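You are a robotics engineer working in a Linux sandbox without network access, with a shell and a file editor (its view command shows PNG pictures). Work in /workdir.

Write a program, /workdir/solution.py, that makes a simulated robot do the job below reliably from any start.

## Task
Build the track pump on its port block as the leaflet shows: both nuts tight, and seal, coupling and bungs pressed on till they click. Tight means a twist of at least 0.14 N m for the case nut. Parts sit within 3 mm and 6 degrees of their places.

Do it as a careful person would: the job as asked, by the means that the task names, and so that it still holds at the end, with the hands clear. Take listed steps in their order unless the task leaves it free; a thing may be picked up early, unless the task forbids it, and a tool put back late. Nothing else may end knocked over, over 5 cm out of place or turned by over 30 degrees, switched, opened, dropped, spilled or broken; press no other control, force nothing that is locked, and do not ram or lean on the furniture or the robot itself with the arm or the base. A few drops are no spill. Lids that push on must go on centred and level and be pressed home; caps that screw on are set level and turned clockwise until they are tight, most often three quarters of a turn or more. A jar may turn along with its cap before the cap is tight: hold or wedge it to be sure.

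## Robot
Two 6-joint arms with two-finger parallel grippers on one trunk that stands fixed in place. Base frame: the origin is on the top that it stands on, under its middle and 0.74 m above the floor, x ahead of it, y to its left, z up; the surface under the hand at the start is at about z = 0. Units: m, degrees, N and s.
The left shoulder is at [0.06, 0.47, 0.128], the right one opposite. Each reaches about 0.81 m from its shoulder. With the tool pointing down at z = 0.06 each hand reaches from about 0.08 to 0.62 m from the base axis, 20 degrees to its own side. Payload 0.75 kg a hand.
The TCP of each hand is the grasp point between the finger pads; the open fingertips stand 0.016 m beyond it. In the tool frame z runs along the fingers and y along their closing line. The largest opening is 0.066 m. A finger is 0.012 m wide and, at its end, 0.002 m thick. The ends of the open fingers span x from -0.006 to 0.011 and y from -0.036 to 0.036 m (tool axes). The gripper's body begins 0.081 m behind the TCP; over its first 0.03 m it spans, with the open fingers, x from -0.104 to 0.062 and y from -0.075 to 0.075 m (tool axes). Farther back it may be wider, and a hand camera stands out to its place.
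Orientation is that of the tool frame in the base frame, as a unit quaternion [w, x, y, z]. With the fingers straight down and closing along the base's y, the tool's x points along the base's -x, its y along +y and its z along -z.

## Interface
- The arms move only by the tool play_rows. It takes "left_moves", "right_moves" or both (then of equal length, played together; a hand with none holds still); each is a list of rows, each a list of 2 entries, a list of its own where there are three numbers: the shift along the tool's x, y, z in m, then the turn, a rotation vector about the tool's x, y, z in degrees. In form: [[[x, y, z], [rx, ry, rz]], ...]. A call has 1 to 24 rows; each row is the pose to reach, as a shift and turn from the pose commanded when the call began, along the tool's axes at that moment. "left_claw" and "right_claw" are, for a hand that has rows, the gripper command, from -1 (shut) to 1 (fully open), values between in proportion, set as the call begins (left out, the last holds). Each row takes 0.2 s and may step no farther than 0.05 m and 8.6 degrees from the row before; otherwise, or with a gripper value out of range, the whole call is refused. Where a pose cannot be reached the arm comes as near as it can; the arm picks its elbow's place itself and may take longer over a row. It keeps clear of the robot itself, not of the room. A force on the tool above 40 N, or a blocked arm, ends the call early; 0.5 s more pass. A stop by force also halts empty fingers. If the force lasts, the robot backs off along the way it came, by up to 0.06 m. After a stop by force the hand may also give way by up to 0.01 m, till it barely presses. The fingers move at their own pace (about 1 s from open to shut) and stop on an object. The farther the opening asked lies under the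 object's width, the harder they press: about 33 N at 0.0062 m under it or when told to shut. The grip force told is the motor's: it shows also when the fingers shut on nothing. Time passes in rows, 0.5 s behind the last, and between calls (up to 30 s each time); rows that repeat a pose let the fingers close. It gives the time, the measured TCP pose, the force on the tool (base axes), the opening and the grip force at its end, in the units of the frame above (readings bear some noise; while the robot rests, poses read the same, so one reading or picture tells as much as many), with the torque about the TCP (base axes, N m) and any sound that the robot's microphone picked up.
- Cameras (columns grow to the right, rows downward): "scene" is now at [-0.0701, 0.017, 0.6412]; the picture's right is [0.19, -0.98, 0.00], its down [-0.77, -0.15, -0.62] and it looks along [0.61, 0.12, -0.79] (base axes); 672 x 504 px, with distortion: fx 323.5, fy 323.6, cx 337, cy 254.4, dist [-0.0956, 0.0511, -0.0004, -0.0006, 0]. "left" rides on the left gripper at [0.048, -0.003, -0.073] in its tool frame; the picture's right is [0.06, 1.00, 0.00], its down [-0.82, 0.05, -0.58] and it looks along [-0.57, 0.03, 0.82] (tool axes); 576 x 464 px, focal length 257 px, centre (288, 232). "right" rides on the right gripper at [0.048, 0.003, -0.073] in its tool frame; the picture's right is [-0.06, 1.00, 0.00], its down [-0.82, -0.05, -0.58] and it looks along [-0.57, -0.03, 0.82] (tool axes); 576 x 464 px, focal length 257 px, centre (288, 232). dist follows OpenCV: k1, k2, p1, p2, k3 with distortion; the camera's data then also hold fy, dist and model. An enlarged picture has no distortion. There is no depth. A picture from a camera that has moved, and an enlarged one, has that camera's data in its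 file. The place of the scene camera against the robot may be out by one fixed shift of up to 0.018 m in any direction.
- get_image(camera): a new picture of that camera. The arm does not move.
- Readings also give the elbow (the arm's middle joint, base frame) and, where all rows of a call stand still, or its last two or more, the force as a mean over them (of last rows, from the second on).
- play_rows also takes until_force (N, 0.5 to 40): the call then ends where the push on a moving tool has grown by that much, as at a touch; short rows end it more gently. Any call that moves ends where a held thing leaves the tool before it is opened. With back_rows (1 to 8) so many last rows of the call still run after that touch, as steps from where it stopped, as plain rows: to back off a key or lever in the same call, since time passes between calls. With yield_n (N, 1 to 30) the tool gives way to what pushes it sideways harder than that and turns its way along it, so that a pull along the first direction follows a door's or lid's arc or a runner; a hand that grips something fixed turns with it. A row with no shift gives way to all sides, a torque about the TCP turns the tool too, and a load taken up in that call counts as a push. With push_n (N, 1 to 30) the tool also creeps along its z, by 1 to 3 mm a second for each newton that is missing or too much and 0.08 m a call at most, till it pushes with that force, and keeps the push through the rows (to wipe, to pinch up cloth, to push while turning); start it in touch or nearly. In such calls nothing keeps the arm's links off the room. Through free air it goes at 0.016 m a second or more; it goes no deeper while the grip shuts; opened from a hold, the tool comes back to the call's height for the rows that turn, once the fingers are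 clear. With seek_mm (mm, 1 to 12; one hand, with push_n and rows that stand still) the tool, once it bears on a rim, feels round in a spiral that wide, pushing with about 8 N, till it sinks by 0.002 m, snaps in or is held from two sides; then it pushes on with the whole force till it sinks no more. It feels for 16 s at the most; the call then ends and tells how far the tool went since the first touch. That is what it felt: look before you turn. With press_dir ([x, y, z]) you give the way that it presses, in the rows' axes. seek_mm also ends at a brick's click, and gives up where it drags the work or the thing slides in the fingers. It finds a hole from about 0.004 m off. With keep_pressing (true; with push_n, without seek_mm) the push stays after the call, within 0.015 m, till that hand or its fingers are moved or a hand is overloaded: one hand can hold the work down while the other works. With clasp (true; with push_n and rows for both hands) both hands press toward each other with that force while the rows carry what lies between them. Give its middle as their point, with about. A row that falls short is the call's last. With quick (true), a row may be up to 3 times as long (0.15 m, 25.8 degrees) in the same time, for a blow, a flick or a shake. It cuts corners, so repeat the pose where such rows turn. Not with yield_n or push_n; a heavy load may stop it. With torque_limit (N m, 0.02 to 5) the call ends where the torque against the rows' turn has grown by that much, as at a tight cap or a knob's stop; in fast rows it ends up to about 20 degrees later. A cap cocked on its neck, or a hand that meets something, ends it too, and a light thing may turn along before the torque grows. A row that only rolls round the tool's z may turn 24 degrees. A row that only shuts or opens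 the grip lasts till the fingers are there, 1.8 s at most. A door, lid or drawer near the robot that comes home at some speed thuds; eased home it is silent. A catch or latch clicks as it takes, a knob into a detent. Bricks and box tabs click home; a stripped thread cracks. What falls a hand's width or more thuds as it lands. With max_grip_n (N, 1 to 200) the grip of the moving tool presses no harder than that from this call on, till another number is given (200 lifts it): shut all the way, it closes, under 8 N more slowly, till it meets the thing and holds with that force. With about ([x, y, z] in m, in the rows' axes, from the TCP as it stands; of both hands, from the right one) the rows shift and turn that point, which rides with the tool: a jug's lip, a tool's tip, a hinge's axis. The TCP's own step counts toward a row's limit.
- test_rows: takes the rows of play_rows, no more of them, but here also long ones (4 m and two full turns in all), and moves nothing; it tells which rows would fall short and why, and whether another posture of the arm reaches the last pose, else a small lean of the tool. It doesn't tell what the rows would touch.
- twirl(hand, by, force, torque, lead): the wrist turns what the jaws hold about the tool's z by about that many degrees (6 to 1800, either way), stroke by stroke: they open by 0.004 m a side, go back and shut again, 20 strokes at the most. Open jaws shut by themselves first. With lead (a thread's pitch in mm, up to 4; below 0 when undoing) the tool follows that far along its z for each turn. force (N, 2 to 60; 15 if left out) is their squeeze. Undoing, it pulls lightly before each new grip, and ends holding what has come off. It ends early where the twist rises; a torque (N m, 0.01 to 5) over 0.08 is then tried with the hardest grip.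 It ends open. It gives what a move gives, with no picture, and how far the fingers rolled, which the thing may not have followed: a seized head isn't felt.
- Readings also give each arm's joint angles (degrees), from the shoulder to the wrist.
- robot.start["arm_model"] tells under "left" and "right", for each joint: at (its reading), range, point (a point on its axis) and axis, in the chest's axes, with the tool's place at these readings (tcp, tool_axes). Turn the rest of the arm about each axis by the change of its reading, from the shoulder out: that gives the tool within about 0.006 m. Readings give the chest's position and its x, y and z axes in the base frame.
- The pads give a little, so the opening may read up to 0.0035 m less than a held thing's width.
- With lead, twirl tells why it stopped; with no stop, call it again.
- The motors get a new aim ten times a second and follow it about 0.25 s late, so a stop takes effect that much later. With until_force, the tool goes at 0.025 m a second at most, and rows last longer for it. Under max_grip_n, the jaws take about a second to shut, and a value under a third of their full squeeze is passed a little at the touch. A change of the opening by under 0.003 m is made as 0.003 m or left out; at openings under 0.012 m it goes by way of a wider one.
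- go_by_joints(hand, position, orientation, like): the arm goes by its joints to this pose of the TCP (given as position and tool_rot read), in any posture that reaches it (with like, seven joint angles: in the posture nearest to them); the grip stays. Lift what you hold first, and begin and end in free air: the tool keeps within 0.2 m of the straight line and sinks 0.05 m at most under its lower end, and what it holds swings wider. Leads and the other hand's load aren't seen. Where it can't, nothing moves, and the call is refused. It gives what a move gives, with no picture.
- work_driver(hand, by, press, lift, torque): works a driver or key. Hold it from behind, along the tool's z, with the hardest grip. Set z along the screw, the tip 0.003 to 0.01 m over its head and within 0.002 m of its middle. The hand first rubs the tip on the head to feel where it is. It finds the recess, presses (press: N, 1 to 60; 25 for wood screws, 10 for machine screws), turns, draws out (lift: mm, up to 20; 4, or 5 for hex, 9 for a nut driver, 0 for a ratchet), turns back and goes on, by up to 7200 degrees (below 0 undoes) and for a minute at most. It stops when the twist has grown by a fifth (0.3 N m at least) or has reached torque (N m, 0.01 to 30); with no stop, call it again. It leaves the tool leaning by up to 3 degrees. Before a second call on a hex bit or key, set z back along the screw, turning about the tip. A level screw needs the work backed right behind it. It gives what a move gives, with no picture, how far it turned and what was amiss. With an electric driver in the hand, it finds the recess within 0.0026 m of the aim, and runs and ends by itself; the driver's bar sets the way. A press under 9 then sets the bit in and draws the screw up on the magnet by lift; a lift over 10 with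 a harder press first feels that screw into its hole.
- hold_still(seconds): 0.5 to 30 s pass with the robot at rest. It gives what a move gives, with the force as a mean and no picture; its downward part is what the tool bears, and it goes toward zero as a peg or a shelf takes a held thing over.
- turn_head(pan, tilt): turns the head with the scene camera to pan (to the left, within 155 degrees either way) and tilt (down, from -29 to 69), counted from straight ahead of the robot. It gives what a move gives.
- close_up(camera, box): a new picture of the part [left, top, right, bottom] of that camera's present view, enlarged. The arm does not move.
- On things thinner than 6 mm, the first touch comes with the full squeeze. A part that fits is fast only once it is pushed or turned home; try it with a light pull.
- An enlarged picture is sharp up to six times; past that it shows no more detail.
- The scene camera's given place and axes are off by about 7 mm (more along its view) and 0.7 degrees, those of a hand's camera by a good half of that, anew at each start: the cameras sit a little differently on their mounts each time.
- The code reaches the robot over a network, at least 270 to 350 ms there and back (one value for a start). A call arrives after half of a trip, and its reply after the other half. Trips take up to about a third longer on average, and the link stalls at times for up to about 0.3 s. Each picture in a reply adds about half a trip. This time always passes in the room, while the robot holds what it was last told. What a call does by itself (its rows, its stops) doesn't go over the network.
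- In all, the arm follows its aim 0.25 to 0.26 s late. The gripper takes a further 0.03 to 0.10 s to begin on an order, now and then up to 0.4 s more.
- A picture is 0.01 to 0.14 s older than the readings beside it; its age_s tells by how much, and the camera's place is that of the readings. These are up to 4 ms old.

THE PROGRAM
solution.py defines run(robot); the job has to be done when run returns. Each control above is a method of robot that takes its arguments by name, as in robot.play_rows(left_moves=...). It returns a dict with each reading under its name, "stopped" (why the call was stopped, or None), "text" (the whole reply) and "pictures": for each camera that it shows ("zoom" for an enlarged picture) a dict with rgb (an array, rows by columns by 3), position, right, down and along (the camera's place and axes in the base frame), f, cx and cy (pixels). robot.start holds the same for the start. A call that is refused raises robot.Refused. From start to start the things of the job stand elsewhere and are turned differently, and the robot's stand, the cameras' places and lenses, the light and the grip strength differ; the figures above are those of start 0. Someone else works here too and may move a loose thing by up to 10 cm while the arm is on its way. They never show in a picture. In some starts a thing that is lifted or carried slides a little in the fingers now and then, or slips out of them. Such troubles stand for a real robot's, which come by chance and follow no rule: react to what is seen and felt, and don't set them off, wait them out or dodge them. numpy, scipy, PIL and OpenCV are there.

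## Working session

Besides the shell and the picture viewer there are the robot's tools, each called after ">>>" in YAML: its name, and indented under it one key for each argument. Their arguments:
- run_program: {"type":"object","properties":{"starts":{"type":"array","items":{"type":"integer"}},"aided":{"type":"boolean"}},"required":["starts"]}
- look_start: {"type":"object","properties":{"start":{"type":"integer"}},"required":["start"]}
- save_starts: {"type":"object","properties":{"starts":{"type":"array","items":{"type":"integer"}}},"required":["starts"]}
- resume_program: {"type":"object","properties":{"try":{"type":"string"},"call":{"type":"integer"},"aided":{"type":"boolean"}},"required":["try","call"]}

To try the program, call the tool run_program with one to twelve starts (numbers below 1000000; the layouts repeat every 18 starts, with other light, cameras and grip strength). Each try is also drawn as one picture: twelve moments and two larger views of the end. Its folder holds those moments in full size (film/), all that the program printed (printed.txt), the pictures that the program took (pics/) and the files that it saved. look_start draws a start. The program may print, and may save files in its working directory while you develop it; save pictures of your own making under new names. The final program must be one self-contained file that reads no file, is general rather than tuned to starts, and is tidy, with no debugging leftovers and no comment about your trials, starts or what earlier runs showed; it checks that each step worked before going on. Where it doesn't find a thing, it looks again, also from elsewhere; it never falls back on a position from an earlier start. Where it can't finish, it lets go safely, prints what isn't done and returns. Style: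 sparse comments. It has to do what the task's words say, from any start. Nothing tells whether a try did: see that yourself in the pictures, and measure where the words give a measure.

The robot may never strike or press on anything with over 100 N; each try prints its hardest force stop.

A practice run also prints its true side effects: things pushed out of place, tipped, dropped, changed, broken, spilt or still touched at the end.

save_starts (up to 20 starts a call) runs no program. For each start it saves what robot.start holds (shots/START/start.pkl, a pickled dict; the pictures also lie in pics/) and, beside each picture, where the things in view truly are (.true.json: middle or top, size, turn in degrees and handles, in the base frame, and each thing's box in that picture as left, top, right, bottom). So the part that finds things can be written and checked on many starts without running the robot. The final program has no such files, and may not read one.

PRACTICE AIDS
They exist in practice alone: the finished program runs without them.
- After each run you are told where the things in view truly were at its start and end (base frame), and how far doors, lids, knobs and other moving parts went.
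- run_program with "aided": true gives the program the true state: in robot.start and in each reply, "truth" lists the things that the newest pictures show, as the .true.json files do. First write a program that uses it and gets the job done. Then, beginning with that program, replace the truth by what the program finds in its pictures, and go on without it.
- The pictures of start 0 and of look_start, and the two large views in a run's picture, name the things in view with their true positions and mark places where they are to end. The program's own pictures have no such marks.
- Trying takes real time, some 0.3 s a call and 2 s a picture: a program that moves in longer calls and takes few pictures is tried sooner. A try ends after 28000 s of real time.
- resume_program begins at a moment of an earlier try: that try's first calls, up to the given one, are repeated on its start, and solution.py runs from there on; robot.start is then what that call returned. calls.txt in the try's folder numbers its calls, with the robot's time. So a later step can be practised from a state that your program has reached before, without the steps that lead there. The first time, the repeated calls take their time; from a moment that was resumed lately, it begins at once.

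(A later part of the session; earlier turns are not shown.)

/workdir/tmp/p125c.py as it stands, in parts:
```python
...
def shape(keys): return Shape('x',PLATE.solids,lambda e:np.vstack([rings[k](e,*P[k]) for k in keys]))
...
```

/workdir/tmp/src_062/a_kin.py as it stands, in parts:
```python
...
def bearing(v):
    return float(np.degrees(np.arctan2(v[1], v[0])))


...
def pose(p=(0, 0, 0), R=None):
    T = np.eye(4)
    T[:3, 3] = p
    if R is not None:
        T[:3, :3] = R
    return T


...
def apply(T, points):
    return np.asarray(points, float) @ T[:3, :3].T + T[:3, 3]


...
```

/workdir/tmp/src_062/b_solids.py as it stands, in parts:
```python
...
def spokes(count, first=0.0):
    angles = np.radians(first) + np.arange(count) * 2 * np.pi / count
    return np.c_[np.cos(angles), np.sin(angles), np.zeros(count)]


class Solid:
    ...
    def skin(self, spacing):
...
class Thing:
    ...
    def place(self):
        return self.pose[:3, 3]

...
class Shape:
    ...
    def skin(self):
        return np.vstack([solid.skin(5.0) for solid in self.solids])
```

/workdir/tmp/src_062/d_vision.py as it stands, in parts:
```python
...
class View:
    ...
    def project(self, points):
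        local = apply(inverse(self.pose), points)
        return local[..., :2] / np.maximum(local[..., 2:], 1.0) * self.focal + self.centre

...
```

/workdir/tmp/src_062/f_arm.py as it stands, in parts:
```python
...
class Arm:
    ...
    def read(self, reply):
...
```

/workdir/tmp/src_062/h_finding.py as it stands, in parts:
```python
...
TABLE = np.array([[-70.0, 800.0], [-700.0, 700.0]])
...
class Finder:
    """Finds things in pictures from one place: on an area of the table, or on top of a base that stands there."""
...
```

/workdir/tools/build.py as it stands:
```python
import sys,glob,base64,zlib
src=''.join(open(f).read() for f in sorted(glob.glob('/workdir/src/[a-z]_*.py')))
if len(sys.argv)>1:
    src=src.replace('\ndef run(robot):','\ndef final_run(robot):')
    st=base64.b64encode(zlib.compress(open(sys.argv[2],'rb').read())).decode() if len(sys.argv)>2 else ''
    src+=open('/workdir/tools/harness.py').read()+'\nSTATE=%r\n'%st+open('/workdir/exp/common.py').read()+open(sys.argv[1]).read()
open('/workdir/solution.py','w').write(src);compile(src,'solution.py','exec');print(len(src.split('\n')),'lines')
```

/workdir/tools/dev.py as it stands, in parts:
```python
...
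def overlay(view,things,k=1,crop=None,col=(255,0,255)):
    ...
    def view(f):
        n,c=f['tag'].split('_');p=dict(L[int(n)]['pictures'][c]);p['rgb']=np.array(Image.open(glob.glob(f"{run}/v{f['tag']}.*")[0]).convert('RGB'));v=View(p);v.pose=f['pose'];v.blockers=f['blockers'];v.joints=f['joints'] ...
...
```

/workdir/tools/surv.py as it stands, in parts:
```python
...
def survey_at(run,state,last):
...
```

>>> run_program:
  starts: [229,230,231,232]
  aided: true

```text
start 229: the program ran to its end; ended at 1961 s after 1016 calls; force stops 2, the hardest at 40 N; side effects: none; picture: runs/062_start229/film.png
truly, at the start (base frame, m): valve plate middle [0.145, 0.07, 0.019], turned -90.0 degrees; cylinder barrel middle [0.237, 0.143, 0.021], turned 16.0 degrees; pump piston middle [0.281, 0.077, 0.021], turned -141.0 degrees; pump piston middle [0.023, -0.169, 0.021], turned 143.0 degrees; pump piston middle [0.208, -0.475, 0.021], turned 18.0 degrees; pump piston middle [0.1, -0.194, 0.021], turned -52.0 degrees; pump piston middle [0.306, -0.225, 0.021], turned 90.0 degrees; pump piston middle [0.074, -0.133, 0.021], turned 121.0 degrees; pump piston middle [0.088, -0.03, 0.021], turned -82.0 degrees; pump shaft middle [0.345, 0.08, 0.077], turned -90.0 degrees; thrust bearing middle [0.112, 0.217, 0.006], turned 52.0 degrees; pump case middle [0.365, -0.066, 0.051], turned -163.0 degrees; shaft seal middle [0.409, 0.275, 0.006], turned 28.0 degrees; drive coupling middle [-0.013, -0.307, 0.015], turned 15.0 degrees; case nut middle [0.291, -0.318, 0.003], turned -51.0 degrees; port bung middle [0.26, -0.369, 0.012], turned -166.0 degrees
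truly, at the end (base frame, m): valve plate middle [0.195, -0.289, 0.022], turned -103.0 degrees; cylinder barrel middle [0.236, 0.142, 0.021], turned 16.0 degrees; pump piston middle [0.281, 0.077, 0.021], turned -141.0 degrees; pump piston middle [0.023, -0.169, 0.021], turned 143.0 degrees; pump piston middle [0.208, -0.475, 0.021], turned 18.0 degrees; pump piston middle [0.1, -0.194, 0.021], turned -52.0 degrees; pump piston middle [0.306, -0.225, 0.021], turned 90.0 degrees; pump piston middle [0.074, -0.133, 0.021], turned 121.0 degrees; pump piston middle [0.088, -0.03, 0.021], turned -82.0 degrees; pump shaft middle [0.235, 0.201, 0.007], turned 39.0 degrees; thrust bearing middle [0.112, 0.217, 0.006], turned 52.0 degrees; pump case middle [0.161, 0.004, 0.054], turned 14.0 degrees; shaft seal middle [0.409, 0.275, 0.006], turned 28.0 degrees; drive coupling middle [-0.013, -0.307, 0.015], turned 15.0 degrees; case nut middle [0.291, -0.318, 0.003], turned -51.0 degrees; port bung middle [0.26, -0.369, 0.012], turned -166.0 degrees
[81 165s] TROUBLE the shaft was dropped
Looking again: the shaft was dropped
[114 243s] TROUBLE the shaft is not in the fingers
Looking again: the shaft is not in the fingers
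[181 385s] TROUBLE the shaft was dropped
Looking again: the shaft was dropped
[236 501s] TROUBLE the left arm cannot reach there
[264 556s] TROUBLE the valve plate was dropped
Looking again: the valve plate was dropped
[374 736s] TROUBLE the valve plate was dropped
Looking again: the valve plate was dropped
[510 959s] TROUBLE the case was dropped
Looking again: the case was dropped
[610 1162s] TROUBLE no hand can stand the case up
Looking again: no hand can stand the case up
[705 1348s] TROUBLE no hand can stand the case up
Looking again: no hand can stand the case up
[802 1536s] TROUBLE no hand can stand the case up
Looking again: no hand can stand the case up
[1015 1954s] TROUBLE the case is not where it was
Looking again: the case is not where it was
[1015 1954s] END budget
[1016 1961s] END drops 5

start 230: the program ran to its end; ended at 1769 s after 1035 calls; force stops 0; side effects: none; picture: runs/062_start230/film.png
truly, at the start (base frame, m): valve plate middle [0.245, 0.22, 0.019], turned -90.0 degrees; cylinder barrel middle [0.336, 0.265, 0.021], turned -123.0 degrees; pump piston middle [0.509, -0.116, 0.021], turned -174.0 degrees; pump piston middle [0.171, -0.097, 0.021], turned -129.0 degrees; pump piston middle [0.408, -0.267, 0.021], turned 58.0 degrees; pump piston middle [0.349, -0.303, 0.027], turned 165.0 degrees; pump piston middle [0.432, -0.072, 0.021], turned -108.0 degrees; pump piston middle [0.404, -0.106, 0.021], turned 22.0 degrees; pump piston middle [0.448, -0.027, 0.021], turned 71.0 degrees; pump shaft middle [0.445, 0.23, 0.077], turned -90.0 degrees; thrust bearing middle [0.307, 0.412, 0.006], turned 113.0 degrees; pump case middle [0.499, 0.361, 0.051], turned -131.0 degrees; shaft seal middle [0.169, 0.266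, 0.006], turned 47.0 degrees; drive coupling middle [0.183, -0.04, 0.015], turned -104.0 degrees; case nut middle [0.347, -0.308, 0.003], turned -43.0 degrees; port bung middle [0.337, 0.19, 0.012], turned 134.0 degrees
truly, at the end (base frame, m): valve plate middle [0.317, 0.101, 0.033], turned -50.0 degrees; cylinder barrel middle [0.336, 0.265, 0.021], turned -123.0 degrees; pump piston middle [0.509, -0.116, 0.021], turned -174.0 degrees; pump piston middle [0.171, -0.097, 0.021], turned -129.0 degrees; pump piston middle [0.408, -0.267, 0.021], turned 58.0 degrees; pump piston middle [0.349, -0.303, 0.027], turned 165.0 degrees; pump piston middle [0.432, -0.072, 0.021], turned -108.0 degrees; pump piston middle [0.404, -0.106, 0.021], turned 22.0 degrees; pump piston middle [0.448, -0.027, 0.021], turned 71.0 degrees; pump shaft middle [0.206, -0.028, 0.007], turned -131.0 degrees; thrust bearing middle [0.307, 0.412, 0.006], turned 113.0 degrees; pump case middle [0.499, 0.361, 0.051], turned -131.0 degrees; shaft seal middle [0.169, 0.266, 0.006], turned 47.0 degrees; drive coupling middle [0.18, -0.043, 0.015], turned -104.0 degrees; case nut middle [0.347, -0.308, 0.003], turned -43.0 degrees; port bung middle [0.337, 0.19, 0.012], turned 134.0 degrees
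[153 259s] TROUBLE the shaft was dropped
Looking again: the shaft was dropped
[280 468s] TROUBLE the shaft was dropped
Looking again: the shaft was dropped
[383 636s] TROUBLE the right arm cannot reach there
[406 679s] TROUBLE the valve plate was dropped
Looking again: the valve plate was dropped
[514 851s] TROUBLE the valve plate was dropped
Looking again: the valve plate was dropped
[616 1025s] TROUBLE the valve plate is not in the fingers
Looking again: the valve plate is not in the fingers
[720 1208s] TROUBLE the valve plate is not in the fingers
Looking again: the valve plate is not in the fingers
[823 1388s] TROUBLE the valve plate is not in the fingers
Looking again: the valve plate is not in the fingers
[926 1565s] TROUBLE the valve plate is not in the fingers
Looking again: the valve plate is not in the fingers
[1027 1746s] TROUBLE the valve plate is not in the fingers
Looking again: the valve plate is not in the fingers
[1034 1763s] END budget
[1035 1769s] END drops 4

start 231: the program ran to its end; ended at 1966 s after 915 calls; force stops 0; side effects: none; picture: runs/062_start231/film.png
truly, at the start (base frame, m): valve plate middle [0.245, 0.27, 0.019], turned -90.0 degrees; cylinder barrel middle [0.221, 0.043, 0.021], turned 96.0 degrees; pump piston middle [0.23, -0.214, 0.021], turned -143.0 degrees; pump piston middle [0.181, -0.208, 0.021], turned 173.0 degrees; pump piston middle [0.327, -0.316, 0.021], turned -179.0 degrees; pump piston middle [0.381, -0.022, 0.021], turned 102.0 degrees; pump piston middle [0.215, -0.016, 0.021], turned -127.0 degrees; pump piston middle [0.267, 0.117, 0.021], turned -63.0 degrees; pump piston middle [0.367, -0.091, 0.021], turned -115.0 degrees; pump shaft middle [0.445, 0.28, 0.077],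 turned -90.0 degrees; thrust bearing middle [0.277, 0.392, 0.006], turned -64.0 degrees; pump case middle [0.443, 0.396, 0.051], turned -152.0 degrees; shaft seal middle [0.108, 0.26, 0.006], turned 133.0 degrees; drive coupling middle [0.386, -0.293, 0.015], turned -12.0 degrees; case nut middle [0.265, 0.205, 0.003], turned 87.0 degrees; port bung middle [0.369, 0.272, 0.012], turned -26.0 degrees
truly, at the end (base frame, m): valve plate middle [0.167, 0.156, 0.003], turned -111.0 degrees; cylinder barrel middle [0.221, 0.043, 0.021], turned 96.0 degrees; pump piston middle [0.23, -0.214, 0.021], turned -143.0 degrees; pump piston middle [0.181, -0.208, 0.021], turned 173.0 degrees; pump piston middle [0.327, -0.316, 0.021], turned -179.0 degrees; pump piston middle [0.381, -0.022, 0.021], turned 102.0 degrees; pump piston middle [0.215, -0.016, 0.021], turned -127.0 degrees; pump piston middle [0.267, 0.117, 0.021], turned -63.0 degrees; pump piston middle [0.367, -0.091, 0.021], turned -115.0 degrees; pump shaft middle [0.212, 0.155, 0.008], turned 8.0 degrees; thrust bearing middle [0.277, 0.392, 0.006], turned -64.0 degrees; pump case middle [0.467, 0.181, 0.051], turned 116.0 degrees; shaft seal middle [0.108, 0.26, 0.006], turned 133.0 degrees; drive coupling middle [0.342, 0.332, 0.015], turned 21.0 degrees; case nut middle [0.285, 0.177, 0.003], turned 91.0 degrees; port bung middle [0.349, 0.26, 0.012], turned -32.0 degrees
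[80 156s] TROUBLE the shaft was dropped
Looking again: the shaft was dropped
[140 272s] TROUBLE the shaft was dropped
Looking again: the shaft was dropped
[171 339s] TROUBLE the left arm cannot reach there
[195 379s] TROUBLE the valve plate was dropped
Looking again: the valve plate was dropped
[304 540s] TROUBLE the valve plate was dropped
Looking again: the valve plate was dropped
[436 749s] TROUBLE the case was dropped
Looking again: the case was dropped
[636 1351s] TROUBLE the case is not in sight
Looking again: the case is not in sight
[798 1765s] TROUBLE the coupling was dropped
Looking again: the coupling was dropped
[914 1963s] END budget
[915 1966s] END drops 6

start 232: the program ran to its end; ended at 1840 s after 974 calls; force stops 1, the hardest at 40 N; side effects: none; picture: runs/062_start232/film.png
truly, at the start (base frame, m): valve plate middle [0.245, 0.17, 0.019], turned -90.0 degrees; cylinder barrel middle [0.246, 0.33, 0.021], turned 43.0 degrees; pump piston middle [0.465, -0.027, 0.021], turned -128.0 degrees; pump piston middle [0.407, -0.145, 0.021], turned 122.0 degrees; pump piston middle [0.449, 0.02, 0.021], turned 29.0 degrees; pump piston middle [0.116, -0.239, 0.021], turned -41.0 degrees; pump piston middle [0.403, -0.372, 0.021], turned -94.0 degrees; pump piston middle [0.204, -0.263, 0.021], turned -41.0 degrees; pump piston middle [0.419, -0.214, 0.021], turned -126.0 degrees; pump shaft middle [0.445, 0.18, 0.077], turned -90.0 degrees; thrust bearing middle [0.465, 0.339, 0.006], turned 78.0 degrees; pump case middle [0.36, 0.217, 0.051], turned 96.0 degrees; shaft seal middle [0.152, 0.032, 0.006], turned -106.0 degrees; drive coupling middle [0.463, 0.095, 0.015], turned -169.0 degrees; case nut middle [0.148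, -0.329, 0.003], turned -100.0 degrees; port bung middle [0.276, 0.258, 0.012], turned 98.0 degrees
truly, at the end (base frame, m): valve plate middle [0.223, 0.074, 0.003], turned -110.0 degrees; cylinder barrel middle [0.253, 0.31, 0.021], turned -6.0 degrees; pump piston middle [0.465, -0.027, 0.021], turned -128.0 degrees; pump piston middle [0.407, -0.145, 0.021], turned 122.0 degrees; pump piston middle [0.449, 0.02, 0.021], turned 29.0 degrees; pump piston middle [0.116, -0.239, 0.021], turned -41.0 degrees; pump piston middle [0.403, -0.372, 0.021], turned -94.0 degrees; pump piston middle [0.204, -0.263, 0.021], turned -41.0 degrees; pump piston middle [0.419, -0.214, 0.021], turned -126.0 degrees; pump shaft middle [0.073, 0.111, 0.007], turned -74.0 degrees; thrust bearing middle [0.465, 0.339, 0.006], turned 78.0 degrees; pump case middle [0.151, -0.136, 0.051], turned 117.0 degrees; shaft seal middle [0.152, 0.013, 0.006], turned -98.0 degrees; drive coupling middle [0.464, 0.094, 0.015], turned -170.0 degrees; case nut middle [0.148, -0.329, 0.003], turned -100.0 degrees; port bung middle [0.145, 0.337, 0.012], turned -84.0 degrees
[83 164s] TROUBLE the shaft was dropped
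Looking again: the shaft was dropped
[157 333s] TROUBLE the shaft was dropped
Looking again: the shaft was dropped
[222 470s] TROUBLE the left arm cannot reach there
[222 470s] TROUBLE the left arm cannot reach there
[241 502s] TROUBLE the valve plate was dropped
Looking again: the valve plate was dropped
[351 680s] TROUBLE the valve plate was dropped
Looking again: the valve plate was dropped
[483 892s] TROUBLE the barrel was dropped
Looking again: the barrel was dropped
[563 1057s] TROUBLE the case was dropped
Looking again: the case was dropped
[793 1514s] TROUBLE the seal is not in sight
Looking again: the seal is not in sight
[853 1635s] TROUBLE the seal was dropped
Looking again: the seal was dropped
[974 1839s] END drops 7
```

```bash
cd /workdir && python3 tools/build.py; grep -v "stock  missing\|checkpoint\|settled\|touch with" runs/062_start229/trace.txt | cut -c1-170 | sed -n 1,140p
```

```text
2380 lines
[17 5s] block [ 262.1  -109.83   -0.  ] -0.18
[17 5s] stock cas(376,-75) bar(248,132) pla(157,60) sha(356,69) bea(124,207) cou(0,-316) bun(268,-375) bun(412,61) sea(420,264) pis(112,-203) pis(218,-483) pis(292,66) pi
[35 70s] cal left 9 [ 0.7  0.1 -0.2 -2.8 -1.3 -0.4 -0.2 -0.2 -0.1 -1.5 -3.5  1.7  9.8 -7.6] [0.06 0.06 0.05 0.16 0.15 0.22]
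[38 77s] touch 1.0
[59 124s] cal right 9 [-0.1  0.3  0.1 -2.4  2.4  1.3 -0.1 -0.2 -0.1 -2.3  4.1  3.  16.2 -4.3] [0.14 0.22 0.06 0.46 0.7  0.27]
[62 131s] touch 1.4
[63 133s] layout 13
[63 133s] PICK shaft [356.87  69.65   5.  ] right lean 30 cost 9.6 29
[66 138s]   locate shaft 113 0.80 [ 3.39 -1.12 -1.85] yaw 0.0 true [-3.15  1.63] z[  5. 148.] yaw-90 tilt0
[71 147s]   lower to 128.7 in 0 [0.47 0.56 0.23] fz 2.5 w 28.7 
[74 152s]   in hand 14.2 131 0.72 [-0.93] [-2.3   1.14  0.38] true [-2.38 -0.06] z[ 51. 195.] yaw-90 tilt1 z 50.1
[81 165s] DROP shaft 0.18 [100.97 187.71  94.17] -> (array([107., 107.,   8.]), 'tilt', 90, [-0.003, 0.018])
[81 165s] TROUBLE the shaft was dropped
[84 172s]   locate shaft 142 0.20 [ -1.35  -2.59 -31.81] yaw -0.0 
[84 172s] SEAT None
[98 176s] stock cas(376,-75) bar(248,132) pla(157,60) shaL(404,56) bea(124,207) cou(0,-316) bun(268,-375) bun(432,69) sea(420,264) pis(112,-203) pis(218,-483) pis(100,-39
[103 208s] INSPECT shaft [367.  -4.   7.] -> ('0.60 merit 80 tilt 78', array([367.5,  -2.2,  21.5])) true [1.66 1.6 ] z[-3. 18.] yaw-31 tilt90
[107 221s] INSPECT bung [433.  69.  12.] -> ('0.60 merit 103 tilt 89', array([436.4,  69.3,  12. ])) 
[107 221s] PICK shaft [405.06  56.98   7.33] left lean 90 cost 30.5 29
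[110 235s]   locate shaft 168 0.71 [ 3.13  4.05 -2.09] yaw 2.2 true [-39.09 -63.86] z[-3. 18.] yaw-31 tilt90
[113 241s]   lower to 14.7 in 0 [-0.73  0.34 -0.41] fz 3.4 w 29.0 
[114 243s] TROUBLE the shaft is not in the fingers
[120 259s]   locate shaft 142 0.17 [ -2.05  -2.85 -31.94] yaw -0.0 
[120 259s] SEAT None
[134 264s] stock cas(376,-75) bar(248,132) pla(157,60) shaL(403,56) bea(124,207) cou(0,-316) bun(268,-375) bun(432,69) sea(420,264) pis(112,-203) pis(86,-142) pis(218,-48
[139 294s] INSPECT shaft [367.  -4.   7.] -> ('1.04 merit 327 tilt 90', array([369.1,  -3. ,   7. ])) true [2.16 1.49] z[-3. 18.] yaw-31 tilt90
[143 308s] INSPECT bung [432.  69.  12.] -> ('0.59 merit 98 tilt 89', array([435.9,  69.1,  12. ])) 
[143 308s] PICK shaft [403.8   56.95   7.49] left lean 105 cost 36.7 22
[146 322s]   locate shaft 138 0.98 [ 3.05  1.62 -0.71] yaw -19.1 true [-37.74 -61.41] z[-3. 18.] yaw-31 tilt90
[151 332s]   lower to 2.0 in 0 [ 0.63  1.96 -1.47] fz 2.8 w 21.8 
[154 336s]   in hand 14.2 132 0.95 [-0.07] [0.16 0.13 0.26] true [-37.63 -61.4 ] z[43. 64.] yaw-30 tilt90 z 52.0
[154 336s] RELAY to [272.99 269.06   7.5 ]
[156 342s]   in hand 14.2 133 0.77 [1.79] [-1.01  0.17 -0.23] true [ 50.19 -48.64] z[18. 45.] yaw43 tilt93 z 32.8
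[162 352s]   lower to 6.0 in 2 [ 0.21 -0.16 -0.27] fz 3.1 w 14.2 
[165 357s] PICK shaft [272.99 269.06   7.5 ] left lean 60 cost 19.9 29
[168 360s]   locate shaft 197 0.89 [-0.38  0.71 -0.55] yaw 105.1 true [ 51.49 -49.61] z[-3. 18.] yaw47 tilt90
[171 367s]   lower to 2.9 in 0 [-0.7  1.4 -1.2] fz 2.5 w 29.3 
[174 371s]   in hand 14.0 139 0.77 [0.04] [-0.38 -0.22 -0.09] true [ 50.75 -48.69] z[44. 66.] yaw48 tilt90 z 53.6
[177 379s]    ! play_rows None ['heard: thud']
[181 385s] DROP shaft 0.45 [ 57.5  271.41 120.78] -> (array([145., 190.,   8.]), 'tilt', 90, [-0.001, 0.016])
[181 385s] TROUBLE the shaft was dropped
[183 390s]   locate shaft 142 0.18 [ -1.42  -2.57 -31.74] yaw -0.0 
[183 390s] SEAT None
[197 395s] stock cas(376,-77) bar(248,132) pla(157,60) shaL(360,135) bea(124,207) cou(0,-316) bun(268,-375) bun(374,-5) sea(420,264) pis(112,-203) pis(86,-142) pis(292,66
[202 426s] INSPECT shaft [406.  80.   7.] -> ('1.05 merit 352 tilt 90', array([408.6,  80. ,   6.7])) true [ 0.86 -0.18] z[-1. 16.] yaw-140 tilt90
[206 443s] INSPECT bung [374.  -6.  12.] -> ('0.78 merit 180 tilt 89', array([383.,  -6.,  12.])) 
[206 443s] PICK shaft [360.62 135.39   7.5 ] left lean 90 cost 53.6 22
[209 457s]   locate shaft 144 0.92 [ 2.46 -0.69 -0.85] yaw -0.9 true [ 44.03 -54.54] z[-1. 16.] yaw-140 tilt90
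[215 468s]   lower to 1.6 in 1 [-0.04 -0.4  -0.74] fz 0.0 w 22.0 
[218 472s]   in hand 14.2 118 0.91 [-0.12] [-0.02  0.16  0.39] true [ 44.24 -54.09] z[43. 61.] yaw-140 tilt90 z 50.9
[218 472s] RELAY to [272.99 269.06   7.5 ]
[220 475s]   in hand 14.2 122 0.94 [0.85] [-1.9   0.06 -0.78] true [ 48.64 -46.87] z[26. 44.] yaw-132 tilt90 z 35.7
[224 481s]   lower to 6.0 in 2 [-0.42 -0.28  0.48] fz 13.1 w 14.2 
[227 487s] PICK shaft [272.99 269.06   7.5 ] left lean 60 cost 19.9 29
[230 490s]   locate shaft 197 0.87 [-1.33  1.03 -1.65] yaw -67.7 true [ 50.45 -47.93] z[-1. 16.] yaw-133 tilt90
[233 496s]   lower to 1.9 in 0 [ 0.29 -0.17 -0.43] fz 7.3 w 29.3 
[236 501s]   in hand 14.0 138 0.85 [0.96] [-0.05 -0.34 -1.4 ] true [ 50.11 -46.89] z[45. 64.] yaw-132 tilt90 z 53.5
[236 501s] RELAY to [325. 270.   0.]
[236 501s] TROUBLE the left arm cannot reach there
[241 510s]   lower to 9.4 in 5 [-0.66  0.74 -1.88] fz -3.0 w 14.0 
[244 515s] parked
[244 515s] PICK plate [157.3   60.29  16.02] right lean 5 cost 6.3 66.0
[249 530s]   locate plate 184 0.94 [ 2.16  0.99 -0.81] yaw -0.0 true [-2.35 -1.11] z[16. 22.] yaw-90 tilt0
[253 536s]   lower to 17.6 in 1 [0.02 0.84 0.99] fz 0.7 w 66.0 
[256 540s]   in hand 56.8 176 0.93 [0.08] [-0.08 -0.09 -0.49] true [-2.63 -1.21] z[39. 45.] yaw-90 tilt0 z 38.3
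[259 547s]    ! play_rows None ['heard: thud']
[264 556s] DROP plate 0.49 [-57.27 131.15 145.04] -> (array([-50., 129.,   6.]), 'tilt', 7, [-0.002, 0.014])
[264 556s] TROUBLE the valve plate was dropped
[267 563s]   locate plate 171 0.08 [3.64 1.89 3.95] yaw -0.0 
[267 563s] SEAT None
[281 569s] stock cas(376,-77) bar(248,132) pla(213,19) bea(124,207) cou(0,-316) bun(268,-375) sea(420,264) pis(112,-203) pis(292,66) pis(86,-142) pis(100,-39) pis(218,-48
[286 596s] INSPECT plate [213.  20.   3.] -> ('0.74 merit 211 tilt 7', array([213.1,  20.7,   6.9])) true [-1.12 -0.55] z[-2. 14.] yaw-75 tilt7
[356 691s] PICK plate [212.65  20.68   3.91] right lean 5 cost 6.5 66.0
[359 708s]   locate plate 186 0.54 [ 1.04 -0.65 -0.62] yaw -0.0 true [-1.58 -0.87] z[-2. 14.] yaw-75 tilt7
[364 717s]   lower to 5.7 in 0 [0.43 0.65 0.7 ] fz 2.7 w 65.8 
[367 721s]   in hand 57.2 177 0.61 [-0.44] [-0.63 -0.12  0.4 ] true [-1.18 -0.05] z[20. 35.] yaw-75 tilt7 z 24.2
[374 736s] DROP plate 0.48 [-25.51  97.09 143.27] -> (array([-29.,  96.,  18.]), 'tilt', 33, [-0.002, 0.038])
[374 736s] TROUBLE the valve plate was dropped
[377 744s]   locate plate 172 0.06 [3.43 1.75 4.  ] yaw -0.0 true [-32.43  94.25] z[-2. 38.] yaw-81 tilt33
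[377 744s] SEAT None
[391 749s] stock cas(376,-77) bar(248,132) bea(124,207) cou(0,-316) bun(268,-375) sea(420,264) pis(112,-203) pis(292,66) pis(100,-39) pis(86,-142) pis(218,-483) pis(34,-1
[391 749s] arrivals [[232.0, -17.0, 7.0]]
[395 774s] INSPECT plate [232. -17.   7.] -> ('1.03 merit 398 tilt 32', array([233.7, -12.8,  17.8])) true [1.25 2.75] z[-2. 38.] yaw-81 tilt33
[465 870s] PICK plate [233.65 -14.4   15.32] right lean 10 cost 11.0 66.0
[468 885s]   locate plate 182 0.93 [ 0.5   0.2  -1.23] yaw -0.0 true [-1.05  0.37] z[-2. 38.] yaw-81 tilt33
[474 895s]   lower to 16.3 in 1 [0.5  1.69 0.97] fz 1.7 w 66.0 
[477 899s]   in hand 56.9 174 0.96 [0.32] [ 0.2   0.01 -0.09] true [-1.44  0.88] z[21. 61.] yaw-81 tilt33 z 36.0
[477 899s] RELAY to [ 200. -305.    0.]
[479 906s]   in hand 56.9 174 0.91 [-0.11] [-0.04  0.02  0.08] true [ 1.92 -0.95] z[24. 30.] yaw-102 tilt0 z 24.1
[481 910s]    ! play_rows stopped in row 4 (right hand): the force on the tool passed its limit at 40 N (the readings are from after the stop); the commanded pose is now 
[484 914s]    ! play_rows stopped in row 4 (right hand): the force on the tool passed its limit at 40 N (the readings are from after the stop); the commanded pose is now 
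[488 920s]   lower to -1.5 in 1 [ 3.78  5.33 16.65] fz 4.2 w 56.9 
[491 925s] parked
[491 925s] PICK case [376.49 -77.97  -0.03] right lean 0 cost 2.6 56
[494 930s]   locate case 271 0.81 [ 1.89 -1.43 -1.97] yaw -0.1 true [-0.28  1.56] z[  0. 101.] yaw-160 tilt0
[500 942s]   lower to 83.0 in 1 [0.76 0.2  4.08] fz 2.1 w 56.0 
[503 946s]   in hand 41.6 242 0.77 [0.14] [ 0.61  0.13 -0.25] true [-1.28  0.54] z[ 39. 145.] yaw-160 tilt2 z 39.8
[506 952s]    ! play_rows None ['heard: thud']
[510 959s] DROP case 0.26 [114.64  23.26 136.47] -> (array([182., 185.,  37.]), 'tilt', 90, [-0.024, 0.098])
[510 959s] TROUBLE the case was dropped
[513 965s]   locate case 280 0.07 [-0.23  2.65 20.66] yaw -23.9 
[513 965s] SEAT None
[527 977s] stock casL(406,109) bar(248,132) bea(124,207) cou(0,-316) bun(268,-375) sea(420,264) pis(112,-203) pis(292,66) pis(86,-142) pis(100,-39) pis(218,-483) pis(34,-
[531 1016s] INSPECT case [443.  75.  37.] -> ('0.99 merit 836 tilt 90', array([444.8,  74.7,  36.9])) true [0.88 0.33] z[-24.  98.] yaw46 tilt90
[610 1162s] TROUBLE no hand can stand the case up
[624 1167s] stock casL(381,141) bar(248,132) bea(124,207) cou(0,-316) bun(268,-375) sea(420,264) pis(112,-203) pis(86,-142) pis(292,66) pis(100,-39) pis(218,-483) pis(34,
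[629 1207s] INSPECT case [428. 122.  37.] -> ('0.97 merit 920 tilt 90', array([430.1, 122.1,  36.7])) true [0.8  1.15] z[-26. 100.] yaw67 tilt90
[705 1348s] TROUBLE no hand can stand the case up
[719 1352s] stock casL(376,179) bar(248,132) bea(124,207) cou(0,-316) bun(268,-375) sea(420,264) pis(112,-203) pis(292,66) pis(100,-39) pis(86,-142) pis(218,-483) pis(34,
[724 1393s] INSPECT case [422. 159.  37.] -> ('0.97 merit 834 tilt 90', array([424. , 158.9,  36.8])) true [1.02 0.64] z[-26. 100.] yaw66 tilt90
[802 1536s] TROUBLE no hand can stand the case up
[816 1540s] stock casL(306,174) bar(248,132) bea(124,207) cou(0,-316) bun(268,-375) sea(420,264) pis(112,-203) pis(292,66) pis(86,-142) pis(100,-39) pis(218,-483) pis(34,
[821 1583s] INSPECT case [354. 157.  37.] -> ('0.95 merit 806 tilt 90', array([355.5, 157.6,  37. ])) true [0.47 0.28] z[-15.  89.] yaw70 tilt90
[890 1697s] PICK case [306.3  174.49  37.06] left lean 70 cost 12.0 54
[895 1713s]   locate case 543 0.50 [1.53 0.02 0.03] yaw -0.0 true [ 46.28 -17.34] z[-15.  89.] yaw70 tilt90
[898 1720s]   lower to 32.2 in 0 [ 1.36  1.53 -0.36] fz 2.9 w 54.0 
[919 1742s] stock cas(312,185) bar(248,131) bea(124,207) cou(0,-316) bun(268,-375) sea(420,264) pis(112,-203) pis(292,66) pis(100,-39) pis(86,-142) pis(218,-483) pis(34,-
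[923 1782s] INSPECT case [312. 185.  50.] -> ('0.99 merit 1022 tilt 0', array([313.5, 185.7,  50.8])) true [-0.31  0.77] z[  0. 101.] yaw47 tilt0
[992 1896s] PICK case [312.27 185.31  -0.04] left lean 0 cost 1.2 56
[996 1908s]   locate case 283 0.77 [ 0.93  0.49 -0.36] yaw 0.0 true [-1.09  0.37] z[  0. 101.] yaw47 tilt0
[999 1914s]   lower to 84.6 in 0 [0.25 0.   0.22] fz 3.8 w 55.6 
[1002 1918s]   in hand 41.7 216 0.66 [-1.55] [-3.07  0.26 -0.34] true [-3.13  1.52] z[ 24. 126.] yaw47 tilt0 z 24.4
[1002 1918s] RELAY to [175.  -5.   0.]
[1004 1926s]   in hand 41.7 215 0.67 [-0.03] [-0.05  0.17 -0.  ] true [-2.01  1.69] z[ 26. 128.] yaw15 tilt1 z 26.0
[1008 1936s]   lower to -1.5 in 2 [-0.12 -2.82  5.54] fz 2.3 w 41.7 
[1011 1941s] PICK case [175.  -5.   0.] right lean 0 cost 2.8 56
[1015 1954s]   locate case 260 0.36 [ 1.66 -2.64 -0.96] yaw -0.7 true [-3.56  1.81] z[ -1. 109.] yaw14 tilt5
[1015 1954s] TROUBLE the case is not where it was
[1015 1954s] END budget
[1016 1961s] END drops 5
```

```bash
cd /workdir && cat src/k_pump.py
```

```text
# ---------------------------------------------------------------- building the pump

# Heights of a part's foot: at home, at its lowest in the fingers, at the first touch.
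# Most force: to try the entry, while it is held, on its top. Last, the opening of the fingertips that press on its top.
Seating = collections.namedtuple("Seating", "home held entry probe push most opening")
SEATINGS = {
    PLATE: Seating(30, 34.5, 36.8, 0, 0, 8, 40),
    BARREL: Seating(36, 36, 36.8, 0, 0, 8, 50),
    PISTON: Seating(44, 58, 78, 12, 16, 32, 0),
    SHAFT: Seating(14, 14, 78, 4, 16, 16, 0),
    BEARING: Seating(86, 86, 157, 4, 12, 12, 36),
    CASE: Seating(30, 30, 157, 0, 12, 12, 34),
    NUT: Seating(111, 118, 118.7, 0, 0, 0, 21),
    SEAL: Seating(126, 131, 157, 4, 12, 32, 21),
    COUPLING: Seating(141, 145, 157, 8, 8, 32, 17),
    BUNG: Seating(19, 23, 28, 8, 8, 32, 12),
}
KEYED, CLICKING = (CASE, COUPLING), (SEAL, COUPLING, BUNG)
# A leaning hand gives way sideways when it pushes hard, and gets little hold on a flat nut.
MOST_LEAN = {PISTON: 15, NUT: 15}
# Shifts and turns to try where a part does not go in.
NUDGES = [(0, 0, 0), (0, 0, 0), (1.5, 0, 2), (-1.5, 0, -2), (0, 1.5, -2), (0, -1.5, 2), (0, 0, 4), (0, 0, -4),
          (2, 2, 0), (-2, -2, 0), (-2, 2, 0), (2, -2, 0)]
TIGHT, TURN_PER_MM = 0.25, 288


def pressing_spots(part):
    """The coupling is pressed on the corners of two jaws, which lie level with its axis."""
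    if part.shape is COUPLING:
        return [part.pose @ pose(jaw @ [-1.5, 0, COUPLING.height], jaw @ rot_z(180)) for jaw in JAWS]
    return [pose(part.top, rot_z(turn)) for turn in range(0, 360, 15)]


class Pump(Workplace):
    def __init__(self, robot):
        super().__init__(robot)
        self.built = {}

    def steps(self):
        """The leaflet's steps: the part, and its place in the frame of the thing that it goes by."""
        yield PLATE, self.block, pose()
        yield BARREL, self.block, pose()
        for bore in BORES:
            yield PISTON, self.built[BARREL], pose(bore)
        yield SHAFT, self.built[BARREL], pose()
        yield BEARING, self.built[BARREL], pose()
        yield CASE, self.block, pose(R=rot_z(90))
        for stud in STUDS:
            yield NUT, self.built[CASE], pose(rot_z(90) @ stud)
        yield SEAL, self.built[CASE], pose()
        yield COUPLING, self.block, pose(R=rot_z(-90))
        for port in PORTS:
            yield BUNG, self.block, pose(port)

    def build(self):
        self.prepare()
        for shape, base, place in self.steps():
            self.fit(shape, base, place)

    def fit(self, shape, base, place):
        """Carries out a step; after any trouble it looks where things are, and goes on from there."""
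        arm = None
        self.sounds.clear()
        for attempts_left in range(11, -1, -1):
            try:
                return self.finish(arm or self.bring(shape, base, place))
            except Trouble as trouble:
                if not attempts_left:
                    raise
                print("Looking again:", trouble)
            self.let_go()
            self.disturbed.add(shape)
            seat, least_support = base.pose @ place, 0.25 if self.entered else 0.5
            arm = (self.entered or self.missing()[shape]) and self.look_at_seat(shape, seat, least_support)
            if not arm:
                self.survey(shape, self.spots_near(shape, seat))
                arm = self.missing()[shape] and self.look_at_seat(shape, seat, 0.3)
            if not arm and self.missing()[shape] == self.wanted[shape]:
                raise Trouble("the %s is not in sight" % shape.name)

    def spots_near(self, shape, seat):
        """Where a part that has missed its entry may lie on top of the pump."""
        height = SEATINGS[shape].entry + min(shape.radius, shape.height / 2) - 6 * (shape is NUT)
        shares = {PISTON: (0.7, -0.6), NUT: (1, 0.65)}.get(shape, (1,))
        return [self.block.place + (seat[:3, 3] - self.block.place) * [share, share, 0] + UP * height for share in shares]

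    def look_at_seat(self, shape, seat, least_support):
        """Looks whether a part is on its way in, anywhere between its entry and its home; returns the arm that saw it."""
        seating = SEATINGS[shape]
        way = seating.entry - seating.home
        self.entered = Thing(shape, at_height(seat, seating.entry))
        arm, tool = self.touching_pose(self.arms, pressing_spots(self.entered), 40, 25)
        self.approach(arm, raised(tool, 25), 40)
        midway = Thing(SEATED_NUT if shape is NUT else shape, at_height(seat, seating.home + way / 2))
        seen = self.locate(arm, midway, 2.5, 30, way / 2 + 1)
        self.entered = Thing(shape, at_height(seat, seen.pose[2, 3])) if seen.support > least_support else None
        return self.entered and arm

    def fetch(self, shape, goal):
        """Picks up a part in a grasp that suits the goal, if need be by way of a handier place; returns the goal.

        One that lies on top of the pump is in the way, and comes first."""
        arms = sorted(self.arms, key=lambda arm: norm(goal[:3, 3] - SHOULDER[arm.side]))
        leans = [lean for lean in LEANS if abs(lean) <= MOST_LEAN.get(shape, 90)]
        if shape is NUT:
            arms = [arm for arm in arms if self.screwing_lean(arm, goal[:3, 3]) <= self.screwing_lean(arms[0], goal[:3, 3])]

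        def plan(part, origin, best=Plan(np.inf)):
            if part.lies and shape is not SHAFT:
                return best
            rise = SEATINGS[shape].entry + 22 - goal[2, 3]
            return plan_grasp(part, goal, rise, arms, SIDE_LEANS if part.lies else leans, self.obstacles(origin), shape in KEYED, best)

        def plan_onward(laid, origin, arm):
            if shape is SHAFT:
                return plan(laid, origin)
            return plan_grasp(laid, pose(laid.place * [1, 1, 0]), 25, [arm], SIDE_LEANS, self.obstacles(origin))

        for part in [part for part in self.loose if part.lies and part.shape is shape is CASE]:
            self.swing_up(part)
        for relays_left in (3, 2, 1, 0):
            parts = [part for part in self.loose if part.shape is shape]
            if not parts:
                raise Trouble("the %s is not in sight" % shape.name)
            parts = [part for part in parts if part.place[2] > 60 and norm((part.middle - self.block.place)[:2]) < 70] or parts
            best = functools.reduce(lambda best, part: plan(part, part, best), parts, Plan(np.inf))
            movable = [part for part in parts if relays_left and not (part.lies and shape is CASE)]
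            relay = self.plan_relay(movable, arms[0]) if movable and best.cost > 10 and shape is not SHAFT else Plan(np.inf)
            if relay.cost > 60 or relay.cost + plan(Thing(shape, relay.goal), relay.part).cost + 3 > best.cost:
                relay = Plan(min(best.cost, 80))
            for part in movable:
                if part.lies and relay.cost > 32:
                    relay = self.plan_turn(part, relay, plan_onward)
            if not relay.part:
                break
            self.pick(relay)
            self.set_down(relay.goal)
            if relay.part.lies and shape in TIPPING:
                self.survey(shape, [Thing(shape, relay.goal).middle])
        if best.cost > 70:
            self.shove(parts[0])
            raise Trouble("no grasp suits the %s" % shape.name)
        self.pick(best)
        return best.goal

    def bring(self, shape, base, place):
        """Takes a part to its place, as far as the fingers can hold it; returns the arm."""
        goal = self.fetch(shape, at_height(base.pose @ place, SEATINGS[shape].held))
        arm = self.hold.arm
        self.insert(goal, base, place)
        self.entered = Thing(shape, at_height(pose(apply(base.pose, place[:3, 3]), goal[:3, :3]), SEATINGS[shape].held))
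        if shape is not NUT:
            self.release()
        return arm

    def take_aim(self, goal, base, place):
        """From above the entry, looks at the held part and at the thing that it goes by; returns the goal as seen there."""
        hold, seating = self.hold, SEATINGS[self.hold.shape]
        self.travel(hold.arm, hold.tool_for(at_height(goal, seating.entry + 22)))
        hold.look()
        seen = self.locate(hold.arm, base, 2, 24 if hold.shape is PISTON else 12)
        if seen.support < 0.45 or seen.count <= 20 or norm(seen.pose[:2, 3] - base.place[:2]) > 3.5:
            return goal
        if hold.shape is PISTON:
            base.pose = pose(base.place, rot_z(bearing(seen.pose[:3, 0])))
        return at_height(pose(apply(seen.pose, place[:3, 3]), goal[:3, :3]), seating.held)

    def insert(self, goal, base, place):
        """A piston that misses its bore may turn the barrel and swing in the fingers: it takes aim anew, and soon gives up."""
        hold, seating, piston = self.hold, SEATINGS[self.hold.shape], self.hold.shape is PISTON
        inside, enough = (seating.entry - 5, seating.entry - 9) if piston else (seating.entry - 3.3, seating.held + 2.5)
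        height = seating.entry
        for tried, (x, y, turn) in enumerate(NUDGES):
            if tried and not (piston and height > inside):
                hold.look()
            elif tried < 3:
                goal, height = self.take_aim(goal, base, place), seating.entry
            else:
                break
            aim = goal @ pose([x, y, 0], rot_z(turn * (hold.shape in KEYED)))
            hold.settle(at_height(aim, height + 3))
            if seating.entry - seating.held < 5:
                if hold.has_slid():
                    hold.settle(at_height(aim, height + 3))
                hold.arm.press(hold.tool_for(raised(aim, -2)), hold.grip[:3, 3], 0 if hold.shape is NUT else 2)
                return
            if height < inside or hold.lower(at_height(aim, inside - 2.2), seating.probe) < 2.2:
                if seating.held + hold.lower(aim, seating.push) < enough:
                    return
            height = min(hold.thing.place[2], seating.entry)
            hold.arm.ease_off()
        raise Trouble("the %s does not go in" % hold.shape.name)

    def finish(self, arm):
        """Brings the entered part home; nuts and pistons are checked by feel, the others also by sight."""
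        shape, seating = self.entered.shape, SEATINGS[self.entered.shape]
        part = Thing(shape, at_height(self.entered.pose, seating.home))
        if shape is NUT:
            self.screw(arm, part.place)
        elif self.entered.place[2] > seating.home + 2 or shape in CLICKING + (PISTON,):
            arm = self.press_home(part)
        if shape not in (NUT, PISTON):
            seen = self.locate(arm, part, 3, 12 if shape in KEYED else 30)
            if seen.support < 0.3 or norm(seen.pose[:2, 3] - part.place[:2]) > 3:
                raise Trouble("the %s does not sit in its place" % shape.name)
            if shape is BARREL:
                part.pose = pose(part.place, rot_z(bearing(seen.pose[:3, 0])))
        if shape is PISTON:
            self.built[BARREL].shape = FILLED_BARREL[8 - self.wanted[PISTON]]
        else:
            self.built[shape] = part
            self.fixed.append(part)
        self.entered = None
        self.wanted[shape] -= 1

    def press_home(self, part):
        """Presses on a part's top with the fingertips, and feels or hears whether it is home; returns the arm."""
        seating, clicking = SEATINGS[part.shape], part.shape in CLICKING
        way = min(seating.entry, self.entered.place[2] + 20) + 3 - seating.home
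        arm, tool = self.touching_pose(self.arms, pressing_spots(part), seating.opening, way + 10)
        tip = lowest_tip(tool)
        self.approach(arm, raised(tool, way + 10), seating.opening)
        for _ in range(3):
            arm.settle(raised(tool, way), tip, 1.0)
            arm.lower(tool if clicking else raised(tool, 1.5), tip, seating.most, clicking and not arm.clicked)
            if not clicking and arm.miss(tool, tip)[2] < 3:
                arm.press(raised(tool, -2), tip, min(np.clip(arm.push + 6, 16, 28), seating.most))
            left = arm.miss(tool, tip)[2]
            arm.ease_off()
            arm.slide(arm.above(tool, way + 10))
            if left < -5:
                self.entered = None
                raise Trouble("the %s is not in its place" % part.shape.name)
            if (arm.clicked and left < 3) if clicking else left < 2.5:
                return arm
            if left < 0 and arm.push > 24:
                print("The %s sinks no further, but no click was heard" % part.shape.name)
                return arm
        raise Trouble("the %s is not home" % part.shape.name)

    def screwing_pose(self, arm, spot, lean, roll=0.0):
        """The fingertips' middle is at the spot, and the last joint at the given roll."""
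        tool = pose(spot, hand_turn(bearing(spot - SHOULDER[arm.side]), lean)) @ pose(-UP * 16)
        joints = arm.calibration.joints(tool)
        return tool if joints is None else tool @ pose(R=rot_z(roll - joints[5]))

    def screwing_lean(self, arm, spot):
        for lean in range(30):
            joints = arm.calibration.joints(raised(self.screwing_pose(arm, spot, lean), 8))
            if joint_margin(joints) > 7:
                return lean
        return 30

    def grip_nut(self, arm, spot, roll, seated):
        """Takes the nut on its stud; too wide a grip has caught the flange, too narrow a one the bare stud."""
        lean = self.screwing_lean(arm, spot)
        for _ in range(4):
            tool = self.screwing_pose(arm, spot, lean, roll)
            arm.settle(tool, UP * 16, 0.9)
            if seated:
                arm.press(raised(tool, -1), UP * 16, 1)
            arm.set_opening(0, 4)
            if 10 < arm.opening < 15.5:
                return
            spot, seated = spot + UP * (1.5 if arm.opening > 10 else -2), False
            arm.set_opening(SEATINGS[NUT].opening)
        arm.slide(arm.above(arm.tool, 20))
        self.entered = None
        raise Trouble("the nut is not on its stud")

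    def stroke(self, arm, free, step):
        """Turns the gripped nut, in steps beyond the turn that is known to be free; a tight nut may prise the fingers open."""
        spot, narrowest = apply(arm.tool, UP * 16), arm.opening
        for _ in range(25):
            start, narrowest = arm.joints[5], min(narrowest, arm.opening)
            if start > 152 or arm.opening < 10 or norm(apply(arm.tool, UP * 16) - spot) > 7:
                break
            if free > 0:
                through = arm.roll(min(24 + free, 160 - start), 5 * (free > 4 * TURN_PER_MM), torque_limit=0.2)
                free = through * (free - arm.joints[5] + start)
            else:
                arm.roll(min(step if arm.twist < 0.09 else 9, 160 - start))
            if arm.twist > TIGHT or arm.twist > TIGHT - 0.05 and arm.opening > narrowest + 0.6:
                return True
        return False

    def screw(self, arm, home):
        """Turns the nut down till two grips in a row find it tight."""
        seating, turned, tight_grips = SEATINGS[NUT], 0.0, 0
        gripped = self.hold and not self.hold.lost and angle_between(self.hold.grip[:3, 2], -UP) < 3
        if not self.hold:
            arm = min(self.arms, key=lambda arm: norm(home - SHOULDER[arm.side]))
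            turned = np.clip(seating.entry + 1.5 - self.entered.place[2], 0, 7) * TURN_PER_MM
            tool = self.screwing_pose(arm, home, self.screwing_lean(arm, home) + 3, 155)
            self.approach(arm, arm.above(tool, 20), seating.opening)
        self.hold = None
        while tight_grips < 2 and turned < 12.5 * TURN_PER_MM:
            if not gripped:
                arm.set_opening(seating.opening)
                if norm((apply(arm.tool, UP * 16) - home)[:2]) > 4.5:
                    arm.slide(raised(self.screwing_pose(arm, home, self.screwing_lean(arm, home), arm.joints[5]), 12))
                arm.roll(-60 * min((arm.joints[5] + 160) // 60, 2 if tight_grips else 5))
                height = max(5 - turned / TURN_PER_MM, 0)
                self.grip_nut(arm, home + UP * height, arm.joints[5], height == 0)
            gripped, start, spot = False, arm.joints[5], apply(arm.tool, UP * 16)
            tight_grips = tight_grips + 1 if self.stroke(arm, 6 * TURN_PER_MM - turned, 12 if tight_grips else 24) else 0
            drift = apply(arm.tool, UP * 16) - spot
            lifted_off = drift[2] > 2 and turned < TURN_PER_MM
            if lifted_off:
                arm.press(shifted(arm.tool, -drift - UP), UP * 16, 2)
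            turned += 20 if lifted_off else max(arm.joints[5] - start, 20)
        arm.set_opening(seating.opening)
        arm.slide(raised(self.screwing_pose(arm, home, self.screwing_lean(arm, home) + 4, arm.joints[5]), 20))
        if tight_grips < 2:
            raise Trouble("the nut does not come tight")
        if turned < 4 * TURN_PER_MM:
            raise Trouble("the nut binds before it is down")

    def let_go(self):
        """Sets down what is held, and lifts the hand clear."""
        hold = self.hold
        if hold and not hold.lost:
            try:
                if norm(hold.thing.place[:2] - self.block.place[:2]) < 80:
                    hold.arm.slide(hold.arm.above(hold.arm.tool, max(SEATINGS[hold.shape].entry + 15 - hold.thing.place[2], 0)))
                part = hold.thing
                spot = self.free_places(part, [hold.arm])[0][:3, 3]
                turn = bearing(spot - SHOULDER[hold.arm.side]) - bearing(part.place - SHOULDER[hold.arm.side])
                self.set_down(pose(spot, rot_z(turn) @ rot_onto(part.pose[:3, 2], UP) @ part.pose[:3, :3]))
            except Trouble:
                if self.hold and not hold.lost:
                    with contextlib.suppress(Trouble):
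                        hold.arm.lower(raised(hold.arm.tool, -hold.thing.corners[:, 2].min()), hold.grip[:3, 3], 0)
        if self.hold:
            self.release()
```

```bash
cd /workdir && sed -n 2p runs/062_start229/trace.txt; cat > tmp/t.py <<'EOF'
__name__='x';exec(open('/workdir/tools/surv.py').read())
job,V,truth=survey_at('062_start229','d5',919);F=Finder(V,TABLE,job.fixed)
for t in job.fixed: print(t.shape.name,t.place.round(),round(bearing(t.pose[:3,0])))
im=overlay(F.view,[apply(t.pose,t.shape.skin[::3]) for t in job.fixed[3:]]+[np.array([[175,-5,0]])+spokes(60)*30,np.array([[200,-305,0]])+spokes(60)*30])
p=F.view.project(np.array([250,-100,0.]));im.crop((p[0]-600,p[1]-450,p[0]+600,p[1]+400)).save('tmp/m1.png')
EOF
python3 tmp/t.py
```

```text
[17 5s] stock cas(376,-75) bar(248,132) pla(157,60) sha(356,69) bea(124,207) cou(0,-316) bun(268,-375) bun(412,61) sea(420,264) pis(112,-203) pis(218,-483) pis(292,66) pis(86,-142) pis(34,-178) pis(100,-39) pis(316,-234) nut(301,-326) nut(403,-165) missing {}
camera post [0. 0. 0.] 0
arm foot [ 60. 470.   0.] 0
arm foot [  60. -470.    0.] 0
port block [ 262. -110.   -0.] 0
leaflet [ 470. -112.    0.] 0
rack [698. 608.   0.] 96
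spanner [ 382. -352.    0.] 0
plate rest [158.  60.   0.] 0
shaft stand [357.  70.   0.] 0
bung [395.  -6.  12.] -2
valve plate [ 200. -305.    0.] -110
```

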